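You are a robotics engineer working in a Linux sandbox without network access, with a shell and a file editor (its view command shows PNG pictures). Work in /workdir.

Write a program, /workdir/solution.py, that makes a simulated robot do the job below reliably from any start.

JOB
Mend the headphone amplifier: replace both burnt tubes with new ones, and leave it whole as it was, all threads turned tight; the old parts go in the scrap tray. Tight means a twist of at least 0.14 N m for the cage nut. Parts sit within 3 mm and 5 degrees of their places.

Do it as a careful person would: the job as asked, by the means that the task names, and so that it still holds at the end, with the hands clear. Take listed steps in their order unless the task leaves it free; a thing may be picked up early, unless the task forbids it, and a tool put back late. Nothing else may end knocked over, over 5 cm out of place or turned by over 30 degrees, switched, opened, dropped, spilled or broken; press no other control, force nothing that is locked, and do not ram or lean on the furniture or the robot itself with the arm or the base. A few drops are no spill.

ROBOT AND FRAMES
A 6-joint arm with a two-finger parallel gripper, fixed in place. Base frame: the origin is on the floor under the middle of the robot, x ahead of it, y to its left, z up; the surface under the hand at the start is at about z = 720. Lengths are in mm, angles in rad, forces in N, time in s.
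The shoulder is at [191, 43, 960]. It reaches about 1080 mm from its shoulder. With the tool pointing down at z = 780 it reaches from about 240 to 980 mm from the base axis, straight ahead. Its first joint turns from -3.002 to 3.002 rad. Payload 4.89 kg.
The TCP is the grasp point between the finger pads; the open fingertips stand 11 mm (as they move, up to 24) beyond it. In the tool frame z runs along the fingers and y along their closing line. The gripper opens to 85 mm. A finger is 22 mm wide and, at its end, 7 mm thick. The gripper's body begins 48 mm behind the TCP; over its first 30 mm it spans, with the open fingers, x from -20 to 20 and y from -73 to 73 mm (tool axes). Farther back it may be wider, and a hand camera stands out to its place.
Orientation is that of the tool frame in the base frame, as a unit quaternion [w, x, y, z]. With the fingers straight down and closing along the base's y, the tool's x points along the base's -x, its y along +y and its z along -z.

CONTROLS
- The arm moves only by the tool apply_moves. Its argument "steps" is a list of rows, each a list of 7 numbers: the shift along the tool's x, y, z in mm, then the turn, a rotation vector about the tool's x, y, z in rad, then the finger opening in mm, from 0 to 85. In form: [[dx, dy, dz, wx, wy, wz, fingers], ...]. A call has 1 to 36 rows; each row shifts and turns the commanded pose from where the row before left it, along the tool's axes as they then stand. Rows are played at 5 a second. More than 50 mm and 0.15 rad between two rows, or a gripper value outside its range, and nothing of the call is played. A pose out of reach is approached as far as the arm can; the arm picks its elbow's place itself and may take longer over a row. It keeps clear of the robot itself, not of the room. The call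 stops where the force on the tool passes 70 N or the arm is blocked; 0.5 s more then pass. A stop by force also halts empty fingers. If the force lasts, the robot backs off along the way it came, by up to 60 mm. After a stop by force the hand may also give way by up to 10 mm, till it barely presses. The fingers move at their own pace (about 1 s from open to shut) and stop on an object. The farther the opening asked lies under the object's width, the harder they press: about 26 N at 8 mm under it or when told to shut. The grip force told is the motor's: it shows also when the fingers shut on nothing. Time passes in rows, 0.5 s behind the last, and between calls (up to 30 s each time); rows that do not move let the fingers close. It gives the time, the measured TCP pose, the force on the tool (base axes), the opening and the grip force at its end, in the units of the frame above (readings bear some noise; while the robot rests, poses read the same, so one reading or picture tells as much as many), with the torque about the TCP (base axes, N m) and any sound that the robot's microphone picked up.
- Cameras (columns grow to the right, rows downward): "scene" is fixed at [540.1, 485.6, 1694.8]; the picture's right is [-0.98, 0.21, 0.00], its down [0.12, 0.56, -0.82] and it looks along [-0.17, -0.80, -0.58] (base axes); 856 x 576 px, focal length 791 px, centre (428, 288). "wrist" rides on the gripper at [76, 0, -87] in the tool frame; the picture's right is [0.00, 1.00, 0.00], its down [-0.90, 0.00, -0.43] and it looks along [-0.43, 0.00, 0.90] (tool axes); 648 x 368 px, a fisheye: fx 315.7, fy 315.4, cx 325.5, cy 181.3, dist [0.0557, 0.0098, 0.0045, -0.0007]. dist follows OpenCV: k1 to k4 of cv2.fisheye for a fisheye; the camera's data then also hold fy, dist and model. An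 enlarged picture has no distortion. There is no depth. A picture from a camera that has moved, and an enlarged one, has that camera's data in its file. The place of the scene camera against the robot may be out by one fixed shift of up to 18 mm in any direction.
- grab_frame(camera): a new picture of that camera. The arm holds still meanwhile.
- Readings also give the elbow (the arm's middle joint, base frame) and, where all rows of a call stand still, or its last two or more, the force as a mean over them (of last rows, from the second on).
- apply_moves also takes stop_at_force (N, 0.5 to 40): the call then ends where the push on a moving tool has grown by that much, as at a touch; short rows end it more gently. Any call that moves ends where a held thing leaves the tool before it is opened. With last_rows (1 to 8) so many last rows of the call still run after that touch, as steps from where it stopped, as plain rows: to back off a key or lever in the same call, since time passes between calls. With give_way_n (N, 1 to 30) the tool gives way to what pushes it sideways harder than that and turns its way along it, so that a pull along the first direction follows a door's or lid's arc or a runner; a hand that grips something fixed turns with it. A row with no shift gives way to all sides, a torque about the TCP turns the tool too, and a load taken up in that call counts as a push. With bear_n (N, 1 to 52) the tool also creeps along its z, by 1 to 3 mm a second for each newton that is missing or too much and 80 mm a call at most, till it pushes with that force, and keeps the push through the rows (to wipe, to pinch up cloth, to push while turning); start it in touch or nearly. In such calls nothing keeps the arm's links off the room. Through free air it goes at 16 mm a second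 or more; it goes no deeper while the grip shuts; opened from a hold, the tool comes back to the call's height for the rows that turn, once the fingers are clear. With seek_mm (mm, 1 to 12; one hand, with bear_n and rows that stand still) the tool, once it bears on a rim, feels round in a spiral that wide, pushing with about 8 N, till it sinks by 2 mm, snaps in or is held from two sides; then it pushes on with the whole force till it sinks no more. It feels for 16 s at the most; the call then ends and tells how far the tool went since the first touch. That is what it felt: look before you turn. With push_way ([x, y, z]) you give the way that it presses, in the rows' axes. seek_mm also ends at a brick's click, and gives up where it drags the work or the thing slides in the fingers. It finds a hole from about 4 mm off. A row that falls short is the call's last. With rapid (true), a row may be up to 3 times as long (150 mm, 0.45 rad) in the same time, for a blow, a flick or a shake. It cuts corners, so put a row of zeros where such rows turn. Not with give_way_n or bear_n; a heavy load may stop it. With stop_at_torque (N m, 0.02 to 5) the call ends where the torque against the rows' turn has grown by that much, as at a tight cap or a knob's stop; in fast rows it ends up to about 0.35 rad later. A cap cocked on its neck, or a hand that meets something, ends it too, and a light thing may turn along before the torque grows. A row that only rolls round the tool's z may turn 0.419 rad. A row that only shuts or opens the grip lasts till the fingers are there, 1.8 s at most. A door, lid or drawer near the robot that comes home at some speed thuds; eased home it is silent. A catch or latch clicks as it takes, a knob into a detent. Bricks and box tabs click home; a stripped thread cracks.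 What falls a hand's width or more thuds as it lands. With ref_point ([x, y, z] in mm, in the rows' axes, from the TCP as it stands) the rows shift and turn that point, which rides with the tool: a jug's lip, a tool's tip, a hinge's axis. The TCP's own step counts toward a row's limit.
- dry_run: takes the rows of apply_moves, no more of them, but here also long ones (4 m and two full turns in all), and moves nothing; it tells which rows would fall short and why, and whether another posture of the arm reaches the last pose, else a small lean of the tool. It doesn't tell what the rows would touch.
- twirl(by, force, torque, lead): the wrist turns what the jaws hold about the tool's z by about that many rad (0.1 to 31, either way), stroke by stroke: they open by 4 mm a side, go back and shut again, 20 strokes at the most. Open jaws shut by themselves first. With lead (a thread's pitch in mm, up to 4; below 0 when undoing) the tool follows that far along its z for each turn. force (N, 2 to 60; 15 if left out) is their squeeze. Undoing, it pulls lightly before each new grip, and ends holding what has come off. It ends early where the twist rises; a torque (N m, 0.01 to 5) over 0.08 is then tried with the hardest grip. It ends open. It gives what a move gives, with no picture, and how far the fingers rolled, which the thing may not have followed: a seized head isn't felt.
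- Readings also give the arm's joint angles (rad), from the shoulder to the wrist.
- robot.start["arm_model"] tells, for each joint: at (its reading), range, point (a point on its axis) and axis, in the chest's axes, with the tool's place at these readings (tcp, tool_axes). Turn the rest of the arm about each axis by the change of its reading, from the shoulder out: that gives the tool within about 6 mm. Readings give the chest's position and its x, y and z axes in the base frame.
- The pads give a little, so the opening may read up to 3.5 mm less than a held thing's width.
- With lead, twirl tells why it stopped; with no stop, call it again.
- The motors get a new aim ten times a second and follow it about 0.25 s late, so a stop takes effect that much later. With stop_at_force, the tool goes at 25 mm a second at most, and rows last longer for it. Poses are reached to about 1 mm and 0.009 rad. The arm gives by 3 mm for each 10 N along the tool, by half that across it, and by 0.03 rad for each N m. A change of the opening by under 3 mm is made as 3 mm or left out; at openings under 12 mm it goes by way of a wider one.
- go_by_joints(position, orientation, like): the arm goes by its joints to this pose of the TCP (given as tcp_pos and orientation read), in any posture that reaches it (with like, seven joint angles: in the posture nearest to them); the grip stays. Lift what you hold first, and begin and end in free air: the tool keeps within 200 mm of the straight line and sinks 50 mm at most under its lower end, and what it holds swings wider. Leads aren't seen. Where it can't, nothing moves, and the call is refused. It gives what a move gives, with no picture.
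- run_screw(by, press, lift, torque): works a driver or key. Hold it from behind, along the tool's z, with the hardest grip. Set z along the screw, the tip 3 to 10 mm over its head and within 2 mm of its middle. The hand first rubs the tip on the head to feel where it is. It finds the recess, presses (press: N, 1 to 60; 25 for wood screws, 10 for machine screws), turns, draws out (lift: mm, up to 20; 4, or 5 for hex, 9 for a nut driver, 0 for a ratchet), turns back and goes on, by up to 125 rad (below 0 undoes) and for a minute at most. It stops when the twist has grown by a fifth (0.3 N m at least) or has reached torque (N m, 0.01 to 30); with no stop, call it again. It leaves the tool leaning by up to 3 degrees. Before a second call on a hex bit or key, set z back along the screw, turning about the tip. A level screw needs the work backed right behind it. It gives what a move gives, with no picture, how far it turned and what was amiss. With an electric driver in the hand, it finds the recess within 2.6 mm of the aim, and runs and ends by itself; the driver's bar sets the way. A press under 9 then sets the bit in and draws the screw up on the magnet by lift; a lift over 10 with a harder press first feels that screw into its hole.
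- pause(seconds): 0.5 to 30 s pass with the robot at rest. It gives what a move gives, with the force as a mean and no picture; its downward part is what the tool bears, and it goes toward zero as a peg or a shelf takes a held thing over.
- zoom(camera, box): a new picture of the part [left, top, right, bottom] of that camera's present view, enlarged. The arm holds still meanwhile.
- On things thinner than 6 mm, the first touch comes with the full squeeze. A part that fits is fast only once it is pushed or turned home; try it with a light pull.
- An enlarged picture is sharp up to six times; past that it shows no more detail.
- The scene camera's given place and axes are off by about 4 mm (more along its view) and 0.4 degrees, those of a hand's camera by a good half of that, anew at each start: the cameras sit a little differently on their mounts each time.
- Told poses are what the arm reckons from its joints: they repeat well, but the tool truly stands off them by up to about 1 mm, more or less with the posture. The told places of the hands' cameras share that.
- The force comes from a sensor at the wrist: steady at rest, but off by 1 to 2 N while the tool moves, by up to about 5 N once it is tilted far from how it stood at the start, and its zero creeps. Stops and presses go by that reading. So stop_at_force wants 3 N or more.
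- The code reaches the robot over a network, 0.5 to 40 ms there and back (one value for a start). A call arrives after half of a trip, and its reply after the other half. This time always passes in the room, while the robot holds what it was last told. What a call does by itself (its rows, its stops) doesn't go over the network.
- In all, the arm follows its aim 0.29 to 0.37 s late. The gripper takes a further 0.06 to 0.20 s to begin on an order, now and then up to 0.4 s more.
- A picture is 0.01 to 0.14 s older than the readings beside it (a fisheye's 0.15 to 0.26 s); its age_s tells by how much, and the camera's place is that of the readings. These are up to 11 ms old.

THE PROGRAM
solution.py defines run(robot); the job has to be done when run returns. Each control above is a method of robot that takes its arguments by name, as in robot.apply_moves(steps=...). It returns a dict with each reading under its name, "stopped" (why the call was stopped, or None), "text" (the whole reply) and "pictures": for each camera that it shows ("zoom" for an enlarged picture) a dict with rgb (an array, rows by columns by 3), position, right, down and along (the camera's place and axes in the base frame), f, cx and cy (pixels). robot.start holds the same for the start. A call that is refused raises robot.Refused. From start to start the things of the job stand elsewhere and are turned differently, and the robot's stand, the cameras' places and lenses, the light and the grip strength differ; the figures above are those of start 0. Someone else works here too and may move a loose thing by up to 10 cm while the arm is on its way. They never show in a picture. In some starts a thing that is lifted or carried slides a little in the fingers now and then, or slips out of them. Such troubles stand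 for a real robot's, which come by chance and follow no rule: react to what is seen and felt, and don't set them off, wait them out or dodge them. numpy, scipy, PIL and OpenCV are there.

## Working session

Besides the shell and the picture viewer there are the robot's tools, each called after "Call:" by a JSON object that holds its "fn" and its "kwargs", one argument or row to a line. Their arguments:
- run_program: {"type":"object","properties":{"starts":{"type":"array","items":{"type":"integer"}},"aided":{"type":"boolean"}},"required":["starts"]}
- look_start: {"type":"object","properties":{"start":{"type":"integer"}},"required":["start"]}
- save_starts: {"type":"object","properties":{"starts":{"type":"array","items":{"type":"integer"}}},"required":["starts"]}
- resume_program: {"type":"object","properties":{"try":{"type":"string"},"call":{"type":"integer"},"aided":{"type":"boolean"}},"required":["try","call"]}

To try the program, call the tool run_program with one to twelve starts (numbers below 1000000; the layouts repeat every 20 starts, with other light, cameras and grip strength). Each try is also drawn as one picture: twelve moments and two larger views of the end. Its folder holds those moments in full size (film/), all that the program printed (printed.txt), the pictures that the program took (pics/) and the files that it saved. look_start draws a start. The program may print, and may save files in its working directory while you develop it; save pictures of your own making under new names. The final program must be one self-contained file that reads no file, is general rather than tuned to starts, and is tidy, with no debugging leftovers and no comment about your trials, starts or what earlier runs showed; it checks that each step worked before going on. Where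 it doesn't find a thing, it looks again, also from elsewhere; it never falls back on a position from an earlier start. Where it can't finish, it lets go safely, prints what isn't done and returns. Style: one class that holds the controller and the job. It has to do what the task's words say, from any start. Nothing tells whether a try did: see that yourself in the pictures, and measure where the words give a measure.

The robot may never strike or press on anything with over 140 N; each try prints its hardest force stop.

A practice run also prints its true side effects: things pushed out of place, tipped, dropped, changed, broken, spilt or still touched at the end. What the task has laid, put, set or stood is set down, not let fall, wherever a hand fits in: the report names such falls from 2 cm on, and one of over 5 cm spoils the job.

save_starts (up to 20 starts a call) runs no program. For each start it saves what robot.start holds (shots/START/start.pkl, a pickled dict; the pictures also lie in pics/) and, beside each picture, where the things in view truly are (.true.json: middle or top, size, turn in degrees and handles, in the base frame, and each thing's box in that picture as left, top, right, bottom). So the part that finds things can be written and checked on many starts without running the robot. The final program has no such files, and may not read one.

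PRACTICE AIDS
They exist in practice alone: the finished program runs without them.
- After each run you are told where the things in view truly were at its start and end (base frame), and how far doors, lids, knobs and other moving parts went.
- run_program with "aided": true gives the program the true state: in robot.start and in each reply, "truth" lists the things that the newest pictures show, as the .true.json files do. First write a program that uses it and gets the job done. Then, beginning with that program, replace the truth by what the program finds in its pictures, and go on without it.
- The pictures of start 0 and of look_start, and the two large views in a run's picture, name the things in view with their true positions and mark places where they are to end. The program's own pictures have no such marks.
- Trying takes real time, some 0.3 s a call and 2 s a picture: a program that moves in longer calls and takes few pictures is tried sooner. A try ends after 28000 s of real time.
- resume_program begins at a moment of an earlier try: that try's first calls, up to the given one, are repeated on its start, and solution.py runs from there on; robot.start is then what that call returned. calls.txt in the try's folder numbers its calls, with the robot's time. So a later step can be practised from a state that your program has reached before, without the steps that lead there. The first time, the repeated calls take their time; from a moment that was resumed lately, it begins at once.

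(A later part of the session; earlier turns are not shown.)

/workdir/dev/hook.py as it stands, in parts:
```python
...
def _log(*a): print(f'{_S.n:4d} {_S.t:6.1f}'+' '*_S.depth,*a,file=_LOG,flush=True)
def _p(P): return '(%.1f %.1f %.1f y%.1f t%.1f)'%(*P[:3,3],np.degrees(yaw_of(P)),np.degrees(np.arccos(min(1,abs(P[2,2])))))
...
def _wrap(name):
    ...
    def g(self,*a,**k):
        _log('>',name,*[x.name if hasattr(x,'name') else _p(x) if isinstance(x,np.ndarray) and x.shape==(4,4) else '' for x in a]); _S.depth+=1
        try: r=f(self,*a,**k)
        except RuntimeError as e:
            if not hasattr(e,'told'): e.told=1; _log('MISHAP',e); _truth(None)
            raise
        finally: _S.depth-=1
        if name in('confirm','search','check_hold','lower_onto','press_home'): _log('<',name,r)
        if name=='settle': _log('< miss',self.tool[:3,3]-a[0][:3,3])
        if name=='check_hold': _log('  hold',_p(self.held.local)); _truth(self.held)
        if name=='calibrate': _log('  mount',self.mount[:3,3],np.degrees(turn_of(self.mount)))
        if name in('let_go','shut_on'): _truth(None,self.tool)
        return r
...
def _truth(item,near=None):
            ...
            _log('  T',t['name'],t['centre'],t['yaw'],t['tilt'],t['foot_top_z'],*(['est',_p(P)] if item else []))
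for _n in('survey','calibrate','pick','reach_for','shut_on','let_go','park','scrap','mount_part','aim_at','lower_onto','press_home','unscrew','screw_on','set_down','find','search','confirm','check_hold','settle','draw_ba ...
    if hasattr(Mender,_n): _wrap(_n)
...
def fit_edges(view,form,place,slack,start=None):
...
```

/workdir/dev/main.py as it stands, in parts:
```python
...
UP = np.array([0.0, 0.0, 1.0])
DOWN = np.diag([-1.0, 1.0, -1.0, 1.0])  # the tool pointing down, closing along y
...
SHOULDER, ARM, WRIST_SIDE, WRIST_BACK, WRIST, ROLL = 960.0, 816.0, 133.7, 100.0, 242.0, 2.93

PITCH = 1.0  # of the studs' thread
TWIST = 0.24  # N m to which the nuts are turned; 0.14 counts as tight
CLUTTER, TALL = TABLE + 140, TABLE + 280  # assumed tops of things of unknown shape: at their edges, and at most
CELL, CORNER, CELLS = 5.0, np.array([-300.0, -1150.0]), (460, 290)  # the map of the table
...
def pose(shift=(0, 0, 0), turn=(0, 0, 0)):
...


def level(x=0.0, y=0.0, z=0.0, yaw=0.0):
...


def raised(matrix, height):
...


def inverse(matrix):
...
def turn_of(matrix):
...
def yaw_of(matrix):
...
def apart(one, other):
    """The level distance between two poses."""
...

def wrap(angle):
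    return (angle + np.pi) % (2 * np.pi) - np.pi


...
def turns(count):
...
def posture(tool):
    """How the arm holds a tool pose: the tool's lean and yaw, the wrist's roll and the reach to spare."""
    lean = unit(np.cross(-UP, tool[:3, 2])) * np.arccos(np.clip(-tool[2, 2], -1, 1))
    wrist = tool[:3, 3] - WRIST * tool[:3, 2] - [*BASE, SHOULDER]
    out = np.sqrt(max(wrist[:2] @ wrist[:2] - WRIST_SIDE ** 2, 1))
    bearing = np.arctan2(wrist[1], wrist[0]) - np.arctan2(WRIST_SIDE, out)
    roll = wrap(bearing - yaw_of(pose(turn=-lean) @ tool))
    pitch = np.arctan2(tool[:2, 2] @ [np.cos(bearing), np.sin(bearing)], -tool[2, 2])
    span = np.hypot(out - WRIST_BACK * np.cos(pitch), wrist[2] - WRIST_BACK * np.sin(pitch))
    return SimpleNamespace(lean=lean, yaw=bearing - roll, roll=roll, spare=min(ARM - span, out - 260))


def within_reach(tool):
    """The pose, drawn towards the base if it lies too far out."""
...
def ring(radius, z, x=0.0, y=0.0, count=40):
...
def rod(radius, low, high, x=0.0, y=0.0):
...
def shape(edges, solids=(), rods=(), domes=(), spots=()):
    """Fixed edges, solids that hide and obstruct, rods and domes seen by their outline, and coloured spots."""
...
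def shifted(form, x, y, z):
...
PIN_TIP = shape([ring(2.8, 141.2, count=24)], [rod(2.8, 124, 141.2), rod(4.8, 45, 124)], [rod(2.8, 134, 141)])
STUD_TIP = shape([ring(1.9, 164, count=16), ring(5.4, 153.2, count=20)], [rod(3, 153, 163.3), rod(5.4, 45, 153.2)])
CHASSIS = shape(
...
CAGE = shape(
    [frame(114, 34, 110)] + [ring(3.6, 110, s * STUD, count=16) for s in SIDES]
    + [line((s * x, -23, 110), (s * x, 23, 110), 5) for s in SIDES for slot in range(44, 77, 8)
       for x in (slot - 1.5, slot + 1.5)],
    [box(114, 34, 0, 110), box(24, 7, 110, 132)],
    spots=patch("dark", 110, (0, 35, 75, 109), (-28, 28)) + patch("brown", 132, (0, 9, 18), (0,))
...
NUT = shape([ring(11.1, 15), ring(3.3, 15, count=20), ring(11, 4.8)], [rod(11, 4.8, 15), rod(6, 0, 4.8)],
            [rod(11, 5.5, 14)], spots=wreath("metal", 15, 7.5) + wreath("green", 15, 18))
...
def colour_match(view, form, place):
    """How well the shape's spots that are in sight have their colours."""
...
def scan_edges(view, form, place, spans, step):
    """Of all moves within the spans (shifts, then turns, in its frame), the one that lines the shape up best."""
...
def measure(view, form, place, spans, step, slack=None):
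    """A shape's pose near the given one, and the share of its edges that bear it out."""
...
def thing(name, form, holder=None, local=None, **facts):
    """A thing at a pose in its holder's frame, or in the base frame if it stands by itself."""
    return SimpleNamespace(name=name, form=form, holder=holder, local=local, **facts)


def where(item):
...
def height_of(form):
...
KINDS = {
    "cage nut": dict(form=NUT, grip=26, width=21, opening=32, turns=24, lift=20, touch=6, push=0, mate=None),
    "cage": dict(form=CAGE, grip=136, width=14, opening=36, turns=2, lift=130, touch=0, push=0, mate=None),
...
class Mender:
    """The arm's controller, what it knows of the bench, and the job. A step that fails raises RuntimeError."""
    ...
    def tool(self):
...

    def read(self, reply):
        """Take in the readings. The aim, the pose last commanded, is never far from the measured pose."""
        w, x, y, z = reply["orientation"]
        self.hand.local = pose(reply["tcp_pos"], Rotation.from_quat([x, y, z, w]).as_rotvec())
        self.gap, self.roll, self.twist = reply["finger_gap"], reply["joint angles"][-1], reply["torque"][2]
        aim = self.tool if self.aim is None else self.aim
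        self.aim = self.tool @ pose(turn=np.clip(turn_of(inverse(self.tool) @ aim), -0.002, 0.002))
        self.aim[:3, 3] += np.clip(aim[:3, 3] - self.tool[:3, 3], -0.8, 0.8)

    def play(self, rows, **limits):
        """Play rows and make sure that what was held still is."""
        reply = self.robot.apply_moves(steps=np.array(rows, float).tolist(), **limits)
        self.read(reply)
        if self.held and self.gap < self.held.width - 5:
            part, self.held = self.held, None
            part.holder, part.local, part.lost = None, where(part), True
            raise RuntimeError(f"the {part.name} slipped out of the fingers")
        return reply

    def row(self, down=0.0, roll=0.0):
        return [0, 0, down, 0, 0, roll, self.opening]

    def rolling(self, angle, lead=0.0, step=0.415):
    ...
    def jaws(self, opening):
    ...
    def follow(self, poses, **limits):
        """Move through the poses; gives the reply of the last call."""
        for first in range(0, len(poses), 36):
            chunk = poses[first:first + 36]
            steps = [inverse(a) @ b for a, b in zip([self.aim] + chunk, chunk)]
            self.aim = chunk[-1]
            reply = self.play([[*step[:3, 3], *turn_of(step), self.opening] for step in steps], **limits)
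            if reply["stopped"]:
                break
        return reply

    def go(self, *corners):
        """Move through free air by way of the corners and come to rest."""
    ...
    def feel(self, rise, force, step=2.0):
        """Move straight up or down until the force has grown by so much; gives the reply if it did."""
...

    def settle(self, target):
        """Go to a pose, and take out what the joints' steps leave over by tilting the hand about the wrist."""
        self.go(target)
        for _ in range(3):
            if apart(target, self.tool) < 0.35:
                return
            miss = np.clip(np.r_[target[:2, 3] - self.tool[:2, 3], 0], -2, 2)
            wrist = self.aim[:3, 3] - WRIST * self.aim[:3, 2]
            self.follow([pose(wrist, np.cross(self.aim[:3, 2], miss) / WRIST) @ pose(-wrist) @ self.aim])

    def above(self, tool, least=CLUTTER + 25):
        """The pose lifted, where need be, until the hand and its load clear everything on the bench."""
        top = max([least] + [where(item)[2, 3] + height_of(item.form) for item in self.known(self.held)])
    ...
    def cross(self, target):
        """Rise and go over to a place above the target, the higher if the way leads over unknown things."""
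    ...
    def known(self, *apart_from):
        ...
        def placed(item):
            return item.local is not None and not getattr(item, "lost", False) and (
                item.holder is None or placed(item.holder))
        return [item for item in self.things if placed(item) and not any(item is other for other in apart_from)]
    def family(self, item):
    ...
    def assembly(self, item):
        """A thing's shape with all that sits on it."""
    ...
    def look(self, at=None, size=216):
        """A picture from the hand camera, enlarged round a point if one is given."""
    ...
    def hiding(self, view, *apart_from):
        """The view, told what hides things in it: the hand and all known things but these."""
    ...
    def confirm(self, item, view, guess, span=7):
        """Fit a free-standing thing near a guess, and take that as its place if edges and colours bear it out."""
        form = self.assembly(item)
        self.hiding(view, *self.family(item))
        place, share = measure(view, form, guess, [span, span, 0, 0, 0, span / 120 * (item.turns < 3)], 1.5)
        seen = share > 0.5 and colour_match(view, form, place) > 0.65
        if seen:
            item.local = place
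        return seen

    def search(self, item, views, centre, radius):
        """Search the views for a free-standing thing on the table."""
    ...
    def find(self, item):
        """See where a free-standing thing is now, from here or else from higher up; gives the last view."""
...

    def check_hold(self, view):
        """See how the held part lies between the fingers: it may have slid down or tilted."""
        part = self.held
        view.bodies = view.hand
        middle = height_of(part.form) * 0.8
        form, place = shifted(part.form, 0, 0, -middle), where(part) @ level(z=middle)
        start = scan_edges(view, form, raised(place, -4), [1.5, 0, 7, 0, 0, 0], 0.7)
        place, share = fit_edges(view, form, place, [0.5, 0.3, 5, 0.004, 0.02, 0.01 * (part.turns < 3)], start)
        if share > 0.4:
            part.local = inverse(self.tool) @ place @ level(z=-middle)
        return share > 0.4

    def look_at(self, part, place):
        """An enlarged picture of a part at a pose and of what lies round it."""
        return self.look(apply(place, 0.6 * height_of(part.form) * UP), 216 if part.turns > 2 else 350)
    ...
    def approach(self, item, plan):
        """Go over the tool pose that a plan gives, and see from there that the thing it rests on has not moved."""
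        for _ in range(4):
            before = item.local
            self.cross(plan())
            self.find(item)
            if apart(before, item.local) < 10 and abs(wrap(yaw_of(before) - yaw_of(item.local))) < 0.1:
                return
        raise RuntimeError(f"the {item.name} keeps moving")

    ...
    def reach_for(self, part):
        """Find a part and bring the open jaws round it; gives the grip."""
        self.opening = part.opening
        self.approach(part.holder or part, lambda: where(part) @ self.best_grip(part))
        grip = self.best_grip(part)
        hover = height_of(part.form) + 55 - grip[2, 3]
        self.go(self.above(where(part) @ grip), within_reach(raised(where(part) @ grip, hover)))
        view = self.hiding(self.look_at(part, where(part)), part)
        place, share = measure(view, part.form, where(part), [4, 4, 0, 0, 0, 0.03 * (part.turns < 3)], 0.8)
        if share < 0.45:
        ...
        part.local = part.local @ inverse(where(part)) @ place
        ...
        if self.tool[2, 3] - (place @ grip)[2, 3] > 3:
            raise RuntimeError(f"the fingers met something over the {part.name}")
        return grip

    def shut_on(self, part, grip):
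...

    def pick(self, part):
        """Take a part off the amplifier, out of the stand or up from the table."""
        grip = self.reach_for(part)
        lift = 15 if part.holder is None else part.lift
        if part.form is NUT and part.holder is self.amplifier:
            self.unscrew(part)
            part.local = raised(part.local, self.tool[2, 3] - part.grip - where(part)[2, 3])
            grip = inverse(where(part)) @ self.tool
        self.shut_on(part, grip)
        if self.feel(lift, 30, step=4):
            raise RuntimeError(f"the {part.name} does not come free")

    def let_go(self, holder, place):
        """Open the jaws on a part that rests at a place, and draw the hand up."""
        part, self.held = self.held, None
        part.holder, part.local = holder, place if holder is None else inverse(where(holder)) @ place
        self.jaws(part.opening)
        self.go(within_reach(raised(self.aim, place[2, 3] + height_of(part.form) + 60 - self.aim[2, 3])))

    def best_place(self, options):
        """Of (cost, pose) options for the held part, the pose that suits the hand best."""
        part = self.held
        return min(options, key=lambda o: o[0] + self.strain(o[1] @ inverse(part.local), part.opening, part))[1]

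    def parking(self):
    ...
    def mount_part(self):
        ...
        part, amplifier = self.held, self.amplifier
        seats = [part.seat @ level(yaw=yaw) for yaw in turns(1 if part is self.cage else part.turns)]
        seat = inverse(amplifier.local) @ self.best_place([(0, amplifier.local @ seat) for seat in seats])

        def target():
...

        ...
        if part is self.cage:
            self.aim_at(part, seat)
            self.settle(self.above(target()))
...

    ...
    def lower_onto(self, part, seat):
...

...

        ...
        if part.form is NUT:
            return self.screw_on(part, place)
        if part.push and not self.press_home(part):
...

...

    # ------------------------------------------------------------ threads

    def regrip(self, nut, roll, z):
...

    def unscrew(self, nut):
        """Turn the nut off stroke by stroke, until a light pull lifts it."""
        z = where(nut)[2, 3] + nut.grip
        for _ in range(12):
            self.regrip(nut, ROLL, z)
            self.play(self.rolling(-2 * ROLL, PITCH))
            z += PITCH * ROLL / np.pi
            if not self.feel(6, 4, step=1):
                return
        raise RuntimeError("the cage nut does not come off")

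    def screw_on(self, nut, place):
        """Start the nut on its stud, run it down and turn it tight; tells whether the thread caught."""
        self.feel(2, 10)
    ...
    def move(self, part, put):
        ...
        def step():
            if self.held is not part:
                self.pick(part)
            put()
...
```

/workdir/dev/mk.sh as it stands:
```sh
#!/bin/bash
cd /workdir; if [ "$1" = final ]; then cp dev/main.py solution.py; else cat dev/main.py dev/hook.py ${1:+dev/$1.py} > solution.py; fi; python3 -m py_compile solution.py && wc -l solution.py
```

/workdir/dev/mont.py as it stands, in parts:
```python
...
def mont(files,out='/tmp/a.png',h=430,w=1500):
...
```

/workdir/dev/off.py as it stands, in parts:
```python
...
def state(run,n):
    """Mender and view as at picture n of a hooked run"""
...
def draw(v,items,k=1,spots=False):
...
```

```bash
cd /workdir && cat > /tmp/t14.py <<'E'
import sys,re; sys.path.insert(0,'/workdir/dev')
from off import *
ims=[]
for a in ['009_start13:330','009_start13:340','009_start2:380','009_start0:386']:
    run,n=a.split(':'); m,v=state(run,int(n)); A=m.amplifier
    m.hiding(v,*m.family(A)); P,q=measure(v,m.assembly(A),A.local,[3,3,0,0,0,0],.8,[1,1,0,0,0,.004]); print(a,'asm q%.2f'%q,(inverse(A.local)@P)[:3,3],end=' ')
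    m.hiding(v,A); P,q=measure(v,A.form,A.local,[3,3,0,0,0,0.01],.8,[2,2,0,0,0,.01]); print('rigid q%.2f'%q,(inverse(A.local)@P)[:3,3],np.degrees(turn_of(inverse(A.local)@P)),end=' ')
    im=draw(v,[(A.form,P)]); v.rgb=im[:,:,::-1]
    m.hiding(v,m.cage,A); C,q=measure(v,CAGE,where(m.cage),[2,2,0,0,0,0],.8,[2,2,.5,.03,.003,.01]); print('cage q%.2f'%q,(inverse(P)@C@level(z=110))[:3,3],np.degrees(turn_of(inverse(P)@C)))
    ims.append(draw(v,[(CAGE,C)]))
mont(ims[:3],h=520,w=1560)
E
python3 /tmp/t14.py
```

```text
009_start13:330 asm q0.43 [-1.66  0.43 -0.  ] rigid q0.60 [-0.99  0.25  0.  ] [-0.   0.   0.5] cage q0.75 [  0.83  -0.46 156.97] [ 0.53 -0.01 -0.86]
009_start13:340 asm q0.42 [-0.47  0.18 -0.  ] rigid q0.57 [-1.07  0.08  0.  ] [-0.    0.    0.46] cage q0.73 [  0.7   -0.39 157.13] [ 0.65  0.01 -0.85]
009_start2:380 asm q0.69 [ 0.22  0.46 -0.  ] rigid q0.72 [ 0.61 -0.06  0.  ] [ 0.   -0.   -0.13] cage q0.88 [ -0.26   0.46 156.66] [-0.2   0.07  0.17]
009_start0:386 asm q0.41 [-1.02 -0.47  0.  ] rigid q0.47 [-1.09 -0.83 -0.  ] [-0.    0.    0.29] cage q0.75 [  0.67   0.08 156.98] [ 0.81 -0.01 -0.71]
```

View /tmp/a.png

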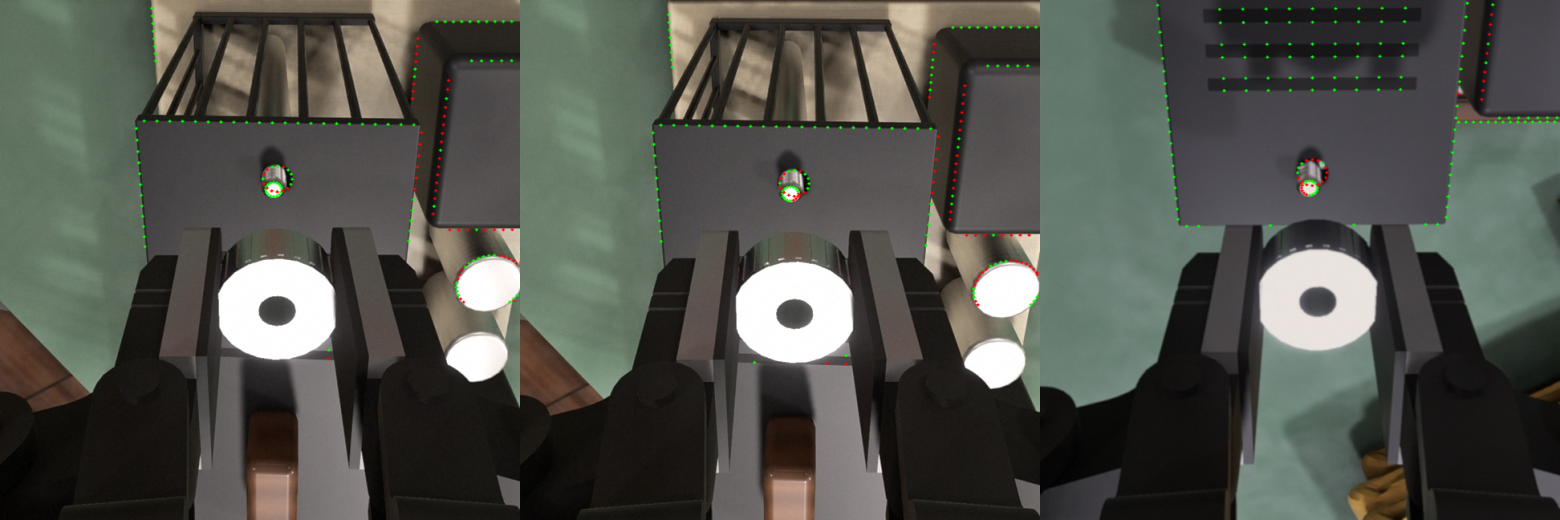

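```bash
cd /workdir && cp dev/main.py dev/main_009.py && cat > dev/ed.py <<'E'
class Ed:
    def __init__(s,f='/workdir/dev/main.py'): s.f=f; s.s=open(f).read()
    def rep(s,a,b):
        assert s.s.count(a)==1,(a,s.s.count(a)); s.s=s.s.replace(a,b)
    def fn(s,name,text,indent='    '):
        """replace a whole def"""
        import re
        m=re.search(r'^%sdef %s\(.*?(?=^%s(def |# ---|@)|^\S|\Z)'%(indent,name,indent),s.s,re.S|re.M) if indent else re.search(r'^def %s\(.*?\n(?=\n\n|\Z)'%name,s.s,re.S|re.M)
        assert m,name
        old=m.group(0); tail=old[len(old.rstrip('\n')):]
        s.s=s.s[:m.start()]+(text.strip('\n')+tail if text.strip() else '')+s.s[m.end():]
    def save(s): open(s.f,'w').write(s.s)
E
python3 - <<'E'
import sys; sys.path.insert(0,'/workdir/dev')
from ed import Ed
e=Ed()
e.rep('''PITCH = 1.0  # of the studs' thread
TWIST = 0.24  # N m to which the nuts are turned; 0.14 counts as tight''','''PITCH = 1.0  # of the studs' thread
FLATS, CORNERS, FACE = 20.4, 22.1, np.pi / 4  # the octagonal nut: its widths, and the turn from flat to flat
TWIST, ENOUGH = 0.24, 0.175  # N m to which the nuts are turned, or at which the jaws may slip; 0.14 is tight''')
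e.rep('''return SimpleNamespace(lean=lean, yaw=bearing - roll, roll=roll, spare=min(ARM - span, out - 260))''',
'''return SimpleNamespace(lean=lean, bearing=bearing, yaw=bearing - roll, roll=roll, spare=min(ARM - span, out - 260))''')
e.rep('''STUD_TIP = shape([ring(1.9, 164, count=16), ring(5.4, 153.2, count=20)], [rod(3, 153, 163.3), rod(5.4, 45, 153.2)])''',
'''STUD_TIP = shape([ring(1.9, 164, count=16), ring(5.4, 153.2, count=20)], [rod(3, 153, 163.3), rod(5.4, 45, 153.2)],
                 [rod(3, 157, 163)])''')
e.rep('''opening=32, turns=24, lift=20, touch=6, push=0, mate=None)''','''opening=32, turns=8, lift=20, touch=6, push=0, mate=STUD_TIP)''')
e.fn('read','''
    def read(self, reply):
        """Take in the readings. The aim, the pose last commanded, is drawn towards the measured pose."""
        w, x, y, z = reply["orientation"]
        self.hand.local = pose(reply["tcp_pos"], Rotation.from_quat([x, y, z, w]).as_rotvec())
        self.gap, self.roll, self.twist = reply["finger_gap"], reply["joint angles"][-1], reply["torque"][2]
        off = np.eye(4) if self.aim is None or reply["stopped"] else inverse(self.tool) @ self.aim
        self.aim = self.tool @ pose(np.clip(off[:3, 3] / 2, -0.7, 0.7), np.clip(turn_of(off) / 2, -0.002, 0.002))
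''')
e.fn('play','''
    def play(self, rows, **limits):
        """Play rows and make sure that what was held still is."""
        reply = self.robot.apply_moves(steps=np.array(rows, float).tolist(), **limits)
        for row in rows:
            self.aim = self.aim @ pose(row[:3], row[3:6])
        self.read(reply)
        if self.held and self.gap < self.held.width - 5:
            part, self.held = self.held, None
            part.holder, part.local, part.lost = None, where(part), True
            raise RuntimeError(f"the {part.name} slipped out of the fingers")
        return reply
''')
e.rep('''            self.aim = chunk[-1]
''','')
e.fn('settle','''
    def settle(self, target):
        """Go to a pose. The first joint's coarse steps leave a sideways miss, which a tilt of the wrist takes out."""
        self.go(target)
        side = level(yaw=posture(target).bearing)[:3, 1]
        for _ in range(2):
            miss = np.clip((target[:3, 3] - self.tool[:3, 3]) @ side, -2, 2)
            if abs(miss) < 0.3:
                return
            wrist = self.aim[:3, 3] - WRIST * self.aim[:3, 2]
            self.follow([pose(wrist, np.cross(side, UP) * miss / WRIST) @ pose(-wrist) @ self.aim])
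''')
e.rep('''        seen = share > 0.5 and colour_match(view, form, place) > 0.65
        if seen:
            item.local = place
        return seen''','''        seen = share > 0.45 and colour_match(view, form, place) > 0.6
        if seen and (item.local is None or shift_between(item.local, place) > 2):
            item.local = place
        return seen''')
e.rep('''def wrap(angle):''','''def shift_between(one, other):
    """How far two level poses differ, a turn counted at 100 mm from the middle."""
    return max(apart(one, other), 100 * abs(wrap(yaw_of(one) - yaw_of(other))))


def wrap(angle):''')
e.rep('''if apart(before, item.local) < 10 and abs(wrap(yaw_of(before) - yaw_of(item.local))) < 0.1:''','''if shift_between(before, item.local) < 10:''')
e.fn('check_hold','''
    def check_hold(self, view):
        """See how the held part lies between the fingers: it may have slid or tilted."""
        part = self.held
        view.bodies = view.hand
        middle = height_of(part.form) * 0.8
        form, place = shifted(part.form, 0, 0, -middle), where(part) @ level(z=middle)
        across = 4.9 if part.turns > 2 else 2.1
        start = scan_edges(view, form, raised(place, -2.8), [across, across, 7, 0, 0, 0], 0.7)
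        place, share = fit_edges(view, form, place, [3, 3, 5, 0.01, 0.02, 0.01 * (part.turns < 3)], start)
        if share > 0.5:
            part.local = inverse(self.tool) @ place @ level(z=-middle)
        return share > 0.5
''')
e.rep('''"""Find a part and bring the open jaws round it; gives the grip."""''','''"""Find a part and bring the open jaws round it."""''')
e.rep('''            raise RuntimeError(f"the fingers met something over the {part.name}")
        return grip
''','''            raise RuntimeError(f"the fingers met something over the {part.name}")
''')
e.fn('shut_on','''
    def shut_on(self, part):
        """Shut the jaws on a part, and on two flats if it is a nut."""
        self.jaws(0)
        if abs(self.gap - part.width) > 3:
            raise RuntimeError(f"the jaws did not shut on the {part.name}")
        askew, way = FACE / 2 - np.arccos(min(self.gap / CORNERS, 1)), -np.sign(self.roll) or 1
        for turn in (askew, FACE - 2 * askew):
            if part.form is NUT and self.gap > FLATS + 0.7 and turn > 0.05:
                self.jaws(part.opening)
                self.play(self.rolling(way * turn) + [self.row()] * 2)
                self.jaws(0)
''')
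e.fn('pick','''
    def pick(self, part):
        """Take a part off the amplifier, out of the stand or up from the table."""
        self.reach_for(part)
        place, lift = where(part), 15 if part.holder is None else part.lift
        if part.form is NUT and part.holder is self.amplifier:
            self.unscrew(part)
            place[2, 3] = self.tool[2, 3] - part.grip
        else:
            self.shut_on(part)
        if part.turns > 2:
            place = level(*place[:3, 3], posture(self.tool).yaw)
        part.holder, part.local, self.held = self.hand, inverse(self.tool) @ place, part
        if self.feel(lift, 30, step=4):
            raise RuntimeError(f"the {part.name} does not come free")
''')
e.rep('''        seats = [part.seat @ level(yaw=yaw) for yaw in turns(1 if part is self.cage else part.turns)]
        seat = inverse(amplifier.local) @ self.best_place([(0, amplifier.local @ seat) for seat in seats])
''','''        ways = 1 if part is self.cage else 2 if part is self.retainer else 24
        places = [amplifier.local @ part.seat @ level(yaw=yaw) for yaw in turns(ways)]
        wound_back = [200 * posture(place @ inverse(part.local)).roll * (part.form is NUT) for place in places]
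        seat = inverse(amplifier.local) @ self.best_place(zip(wound_back, places))
''')
e.fn('aim_at','''
    def aim_at(self, part):
        """Measure the held part and the amplifier under it in one picture."""
        amplifier = self.amplifier
        view = self.look_at(part, raised(where(part), -10))
        self.check_hold(view)
        self.hiding(view, *self.family(amplifier))
        place, share = measure(view, self.assembly(amplifier), amplifier.local, [3, 3, 0, 0, 0, 0], 0.8,
                               [1, 1, 0, 0, 0, 0.002])
        if share < 0.3:
            raise RuntimeError("the amplifier is not where it should be")
        if part.mate:
            mate = shifted(part.mate, part.seat[0, 3], 0, 0)
            closer, share = measure(self.hiding(view, amplifier), mate, place, [1.2, 1.2, 0, 0, 0, 0], 0.4)
            place = closer if share > 0.5 else place
        amplifier.local = place
''')
e.s=e.s.replace('self.aim_at(part, seat)','self.aim_at(part)')
e.fn('regrip','''
    def regrip(self, nut, way, height):
        """Open the jaws, centre them at a height over the nut's seat, roll back by whole flats and shut them."""
        self.jaws(nut.opening - 2)
        x, y, z = where(nut)[:3, 3]
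        shift = self.aim[:3, :3].T @ (np.array([x, y, z + nut.grip + height]) - self.aim[:3, 3])
        back = -way * FACE * ((ROLL + way * self.roll) // FACE)
        self.play([[*shift, 0, 0, 0, self.opening]] + self.rolling(back) + [self.row()])
        self.shut_on(nut)
''')
e.fn('unscrew','''
    def unscrew(self, nut):
        """Turn the nut off stroke by stroke, until a light pull lifts it."""
        height = 0.0
        for _ in range(13):
            self.regrip(nut, -1, height)
            stroke = ROLL + self.roll
            self.play(self.rolling(-stroke, PITCH))
            height += PITCH * stroke / (2 * np.pi)
            if not self.feel(6, 4, step=1):
                return
        raise RuntimeError("the cage nut does not come off")
''')
e.fn('screw_on','''
    def screw_on(self, nut):
        """Start the nut on its stud and turn it tight; tells whether the thread caught."""
        self.play(self.rolling(ROLL - self.roll, PITCH, 0.3), bear_n=4)
        caught = self.feel(5, 3.5, step=1)
        if not caught:
            self.feel(10, 10)
            return False
        self.held, nut.holder, nut.local = None, self.amplifier, nut.seat
        self.tighten(nut)
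        self.withdraw(nut)
        return True

    def tighten(self, nut):
        """Run the nut down in long strokes, then turn it in short steps until the twist shows it tight."""
        height, zeros, twists, snug = nut.touch - PITCH, [], [0.0], 0
        for _ in range(60):
            if self.roll > ROLL - 0.15:
                self.regrip(nut, 1, height)
                height = max(height - PITCH * (ROLL - self.roll) / (2 * np.pi), 0)
                zeros.append(self.twist)
            if snug:
                self.play(self.rolling(0.07) + [self.row()] * 2)
                twists.append(self.twist - np.median(zeros))
                if twists[-1] > TWIST or np.greater(twists, ENOUGH).sum() >= 3:
                    return
                snug = 4 if twists[-1] > 0.06 else snug - 1
            else:
                stopped = self.play(self.rolling(ROLL - self.roll, PITCH), stop_at_torque=0.08)["stopped"]
                snug = 4 if stopped or self.twist - np.median(zeros) > 0.06 else 0
        raise RuntimeError("the cage nut does not come tight")
''')
e.rep('return self.screw_on(part, place)','return self.screw_on(part)')
e.fn('let_go','''
    def let_go(self, holder, place):
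        """Leave the held part, which rests at a place on a holder or on the table."""
        part, self.held = self.held, None
        part.holder, part.local = holder, place if holder is None else inverse(where(holder)) @ place
        self.withdraw(part)

    def withdraw(self, part):
        """Open the jaws and draw the hand up from a part."""
        self.jaws(part.opening)
        self.go(within_reach(raised(self.aim, where(part)[2, 3] + height_of(part.form) + 60 - self.aim[2, 3])))
''')
e.rep('''            if self.held is not part:
                self.pick(part)''','''            if part.lost:
                self.recover(part)
            if self.held is not part:
                self.pick(part)''')
e.rep('''return SimpleNamespace(name=name, form=form, holder=holder, local=local, **facts)''','''return SimpleNamespace(name=name, form=form, holder=holder, local=local, lost=False, **facts)''')
e.rep('''            return item.local is not None and not getattr(item, "lost", False) and (
                item.holder is None or placed(item.holder))''','''            return item.local is not None and not item.lost and (item.holder is None or placed(item.holder))''')
e.rep('''    # ------------------------------------------------------------ threads
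''','''    def recover(self, part):
        """Find a part that has slipped out of the fingers."""
        self.find(self.amplifier)
        seat = self.amplifier.local @ part.seat
        if apart(seat, part.local) < 20:
            view = self.hiding(self.look_at(part, seat))
            place, share = measure(view, part.form, seat, [4, 4, 0, 0, 0, 0.03 * (part.turns < 3)], 0.8)
            if share > 0.6:
                part.holder, part.local, part.lost = self.amplifier, inverse(self.amplifier.local) @ place, False
                return
        raise RuntimeError(f"the {part.name} was not found after it fell")

    # ------------------------------------------------------------ threads
''')
e.save()
h=Ed('/workdir/dev/hook.py')
h.rep("if name=='settle': _log('< miss',self.tool[:3,3]-a[0][:3,3])","if name=='settle': _log('< miss',level(yaw=-posture(a[0]).bearing)[:3,:3]@(self.tool[:3,3]-a[0][:3,3]))")
h.rep("if name in('let_go','shut_on'): _truth(None,self.tool)","if name in('withdraw',): _truth(None,self.tool)")
h.rep("'shut_on','let_go',","'withdraw','tighten',")
h.save()
open('/workdir/dev/droppics.py','w').write('''
_rec=Mender.recover
def _rec2(self,part):
    if not getattr(part,'shot',0):
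        part.shot=1; P=part.local.copy(); back=self.aim.copy(); _log('DROP',part.name,_p(P)); self.opening=85
        for z in (1060,):
            b=posture(level(*P[:2,3],z)@DOWN).bearing
            for r in (-2.4,-.8,.8,2.4):
                self.go(within_reach(level(*P[:2,3],z,b-r)@DOWN)); self.look(); self.look(np.r_[P[:2,3],780],300)
        _truth(None); self.opening=part.opening; self.go(back)
    return _rec(self,part)
Mender.recover=_rec2
''')
E
python3 - <<'E'
import sys,re; sys.path.insert(0,'/workdir/dev')
from off import *
for run,ns in (('009_start2',(380,393,400,440,482)),('009_start0',(194,226,248,279,360,386)),('009_start13',(330,257))):
    for n in ns:
        m,v=state(run,n); p=m.held; t0=time.time()
        if run=='009_start2' and n>390: p.local=level(0.2,.9,27.3)@DOWN
        ok=m.check_hold(v); t1=time.time()-t0
        out=''
        if p.mate:
            A=m.amplifier; m.hiding(v,*m.family(A)); P,q=measure(v,m.assembly(A),A.local,[3,3,0,0,0,0],.8,[1,1,0,0,0,.002])
            C,q2=measure(m.hiding(v,A),shifted(p.mate,p.seat[0,3],0,0),P,[1.2,1.2,0,0,0,0],.4); out='asm q%.2f mate q%.2f'%(q,q2),(inverse(P)@C)[:2,3]
        print(run,n,p.name,ok,p.local[:3,3],'%.1fs'%t1,*out)
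E
```

```text
009_start2 380 cage nut True [ 0.02  1.02 27.48] 0.1s asm q0.68 mate q0.67 [ 0.4  -0.84]
009_start2 393 cage nut True [-4.46  0.92 26.28] 0.0s asm q0.67 mate q0.75 [ 0.38 -0.85]
009_start2 400 cage nut True [-3.77  0.8  25.12] 0.0s asm q0.76 mate q0.00 [0. 0.]
009_start2 440 cage nut True [-4.53  0.62 26.14] 0.0s asm q0.74 mate q0.71 [ 0.31 -0.81]
009_start2 482 cage nut True [-4.09  0.94 26.29] 0.1s asm q0.80 mate q0.00 [-0. -0.]
009_start0 194 new tube True [ 0.14 -1.25 62.74] 0.1s asm q0.90 mate q0.98 [ 0.   -0.02]
009_start0 226 new tube True [15.11  1.09 61.15] 0.1s asm q0.69 mate q0.94 [-0.02  0.04]
009_start0 248 retainer True [ 0.83  1.28 25.47] 0.1s
009_start0 279 cap True [-0.88  1.53 26.85] 0.0s asm q0.70 mate q0.79 [-0.13  0.06]
009_start0 360 cage True [ -0.37   0.96 136.22] 0.0s
009_start0 386 cage nut True [-0.09  1.16 28.07] 0.1s asm q0.41 mate q1.00 [ 0.52 -0.05]
009_start13 330 cage nut True [-0.19  0.08 27.2 ] 0.1s asm q0.48 mate q0.96 [ 0.75 -0.75]
009_start13 257 cap True [-0.46  0.21 27.73] 0.0s asm q0.66 mate q0.83 [0.01 0.08]
```

```bash
cd /workdir && sed -i 's/            if self.roll > ROLL - 0.15:/            if not zeros or self.roll > ROLL - 0.15:/' dev/main.py && dev/mk.sh droppics && python3 -m pyflakes dev/main.py 2>&1 | head
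```

```text
1269 solution.py
python3.13: No module named pyflakes
```

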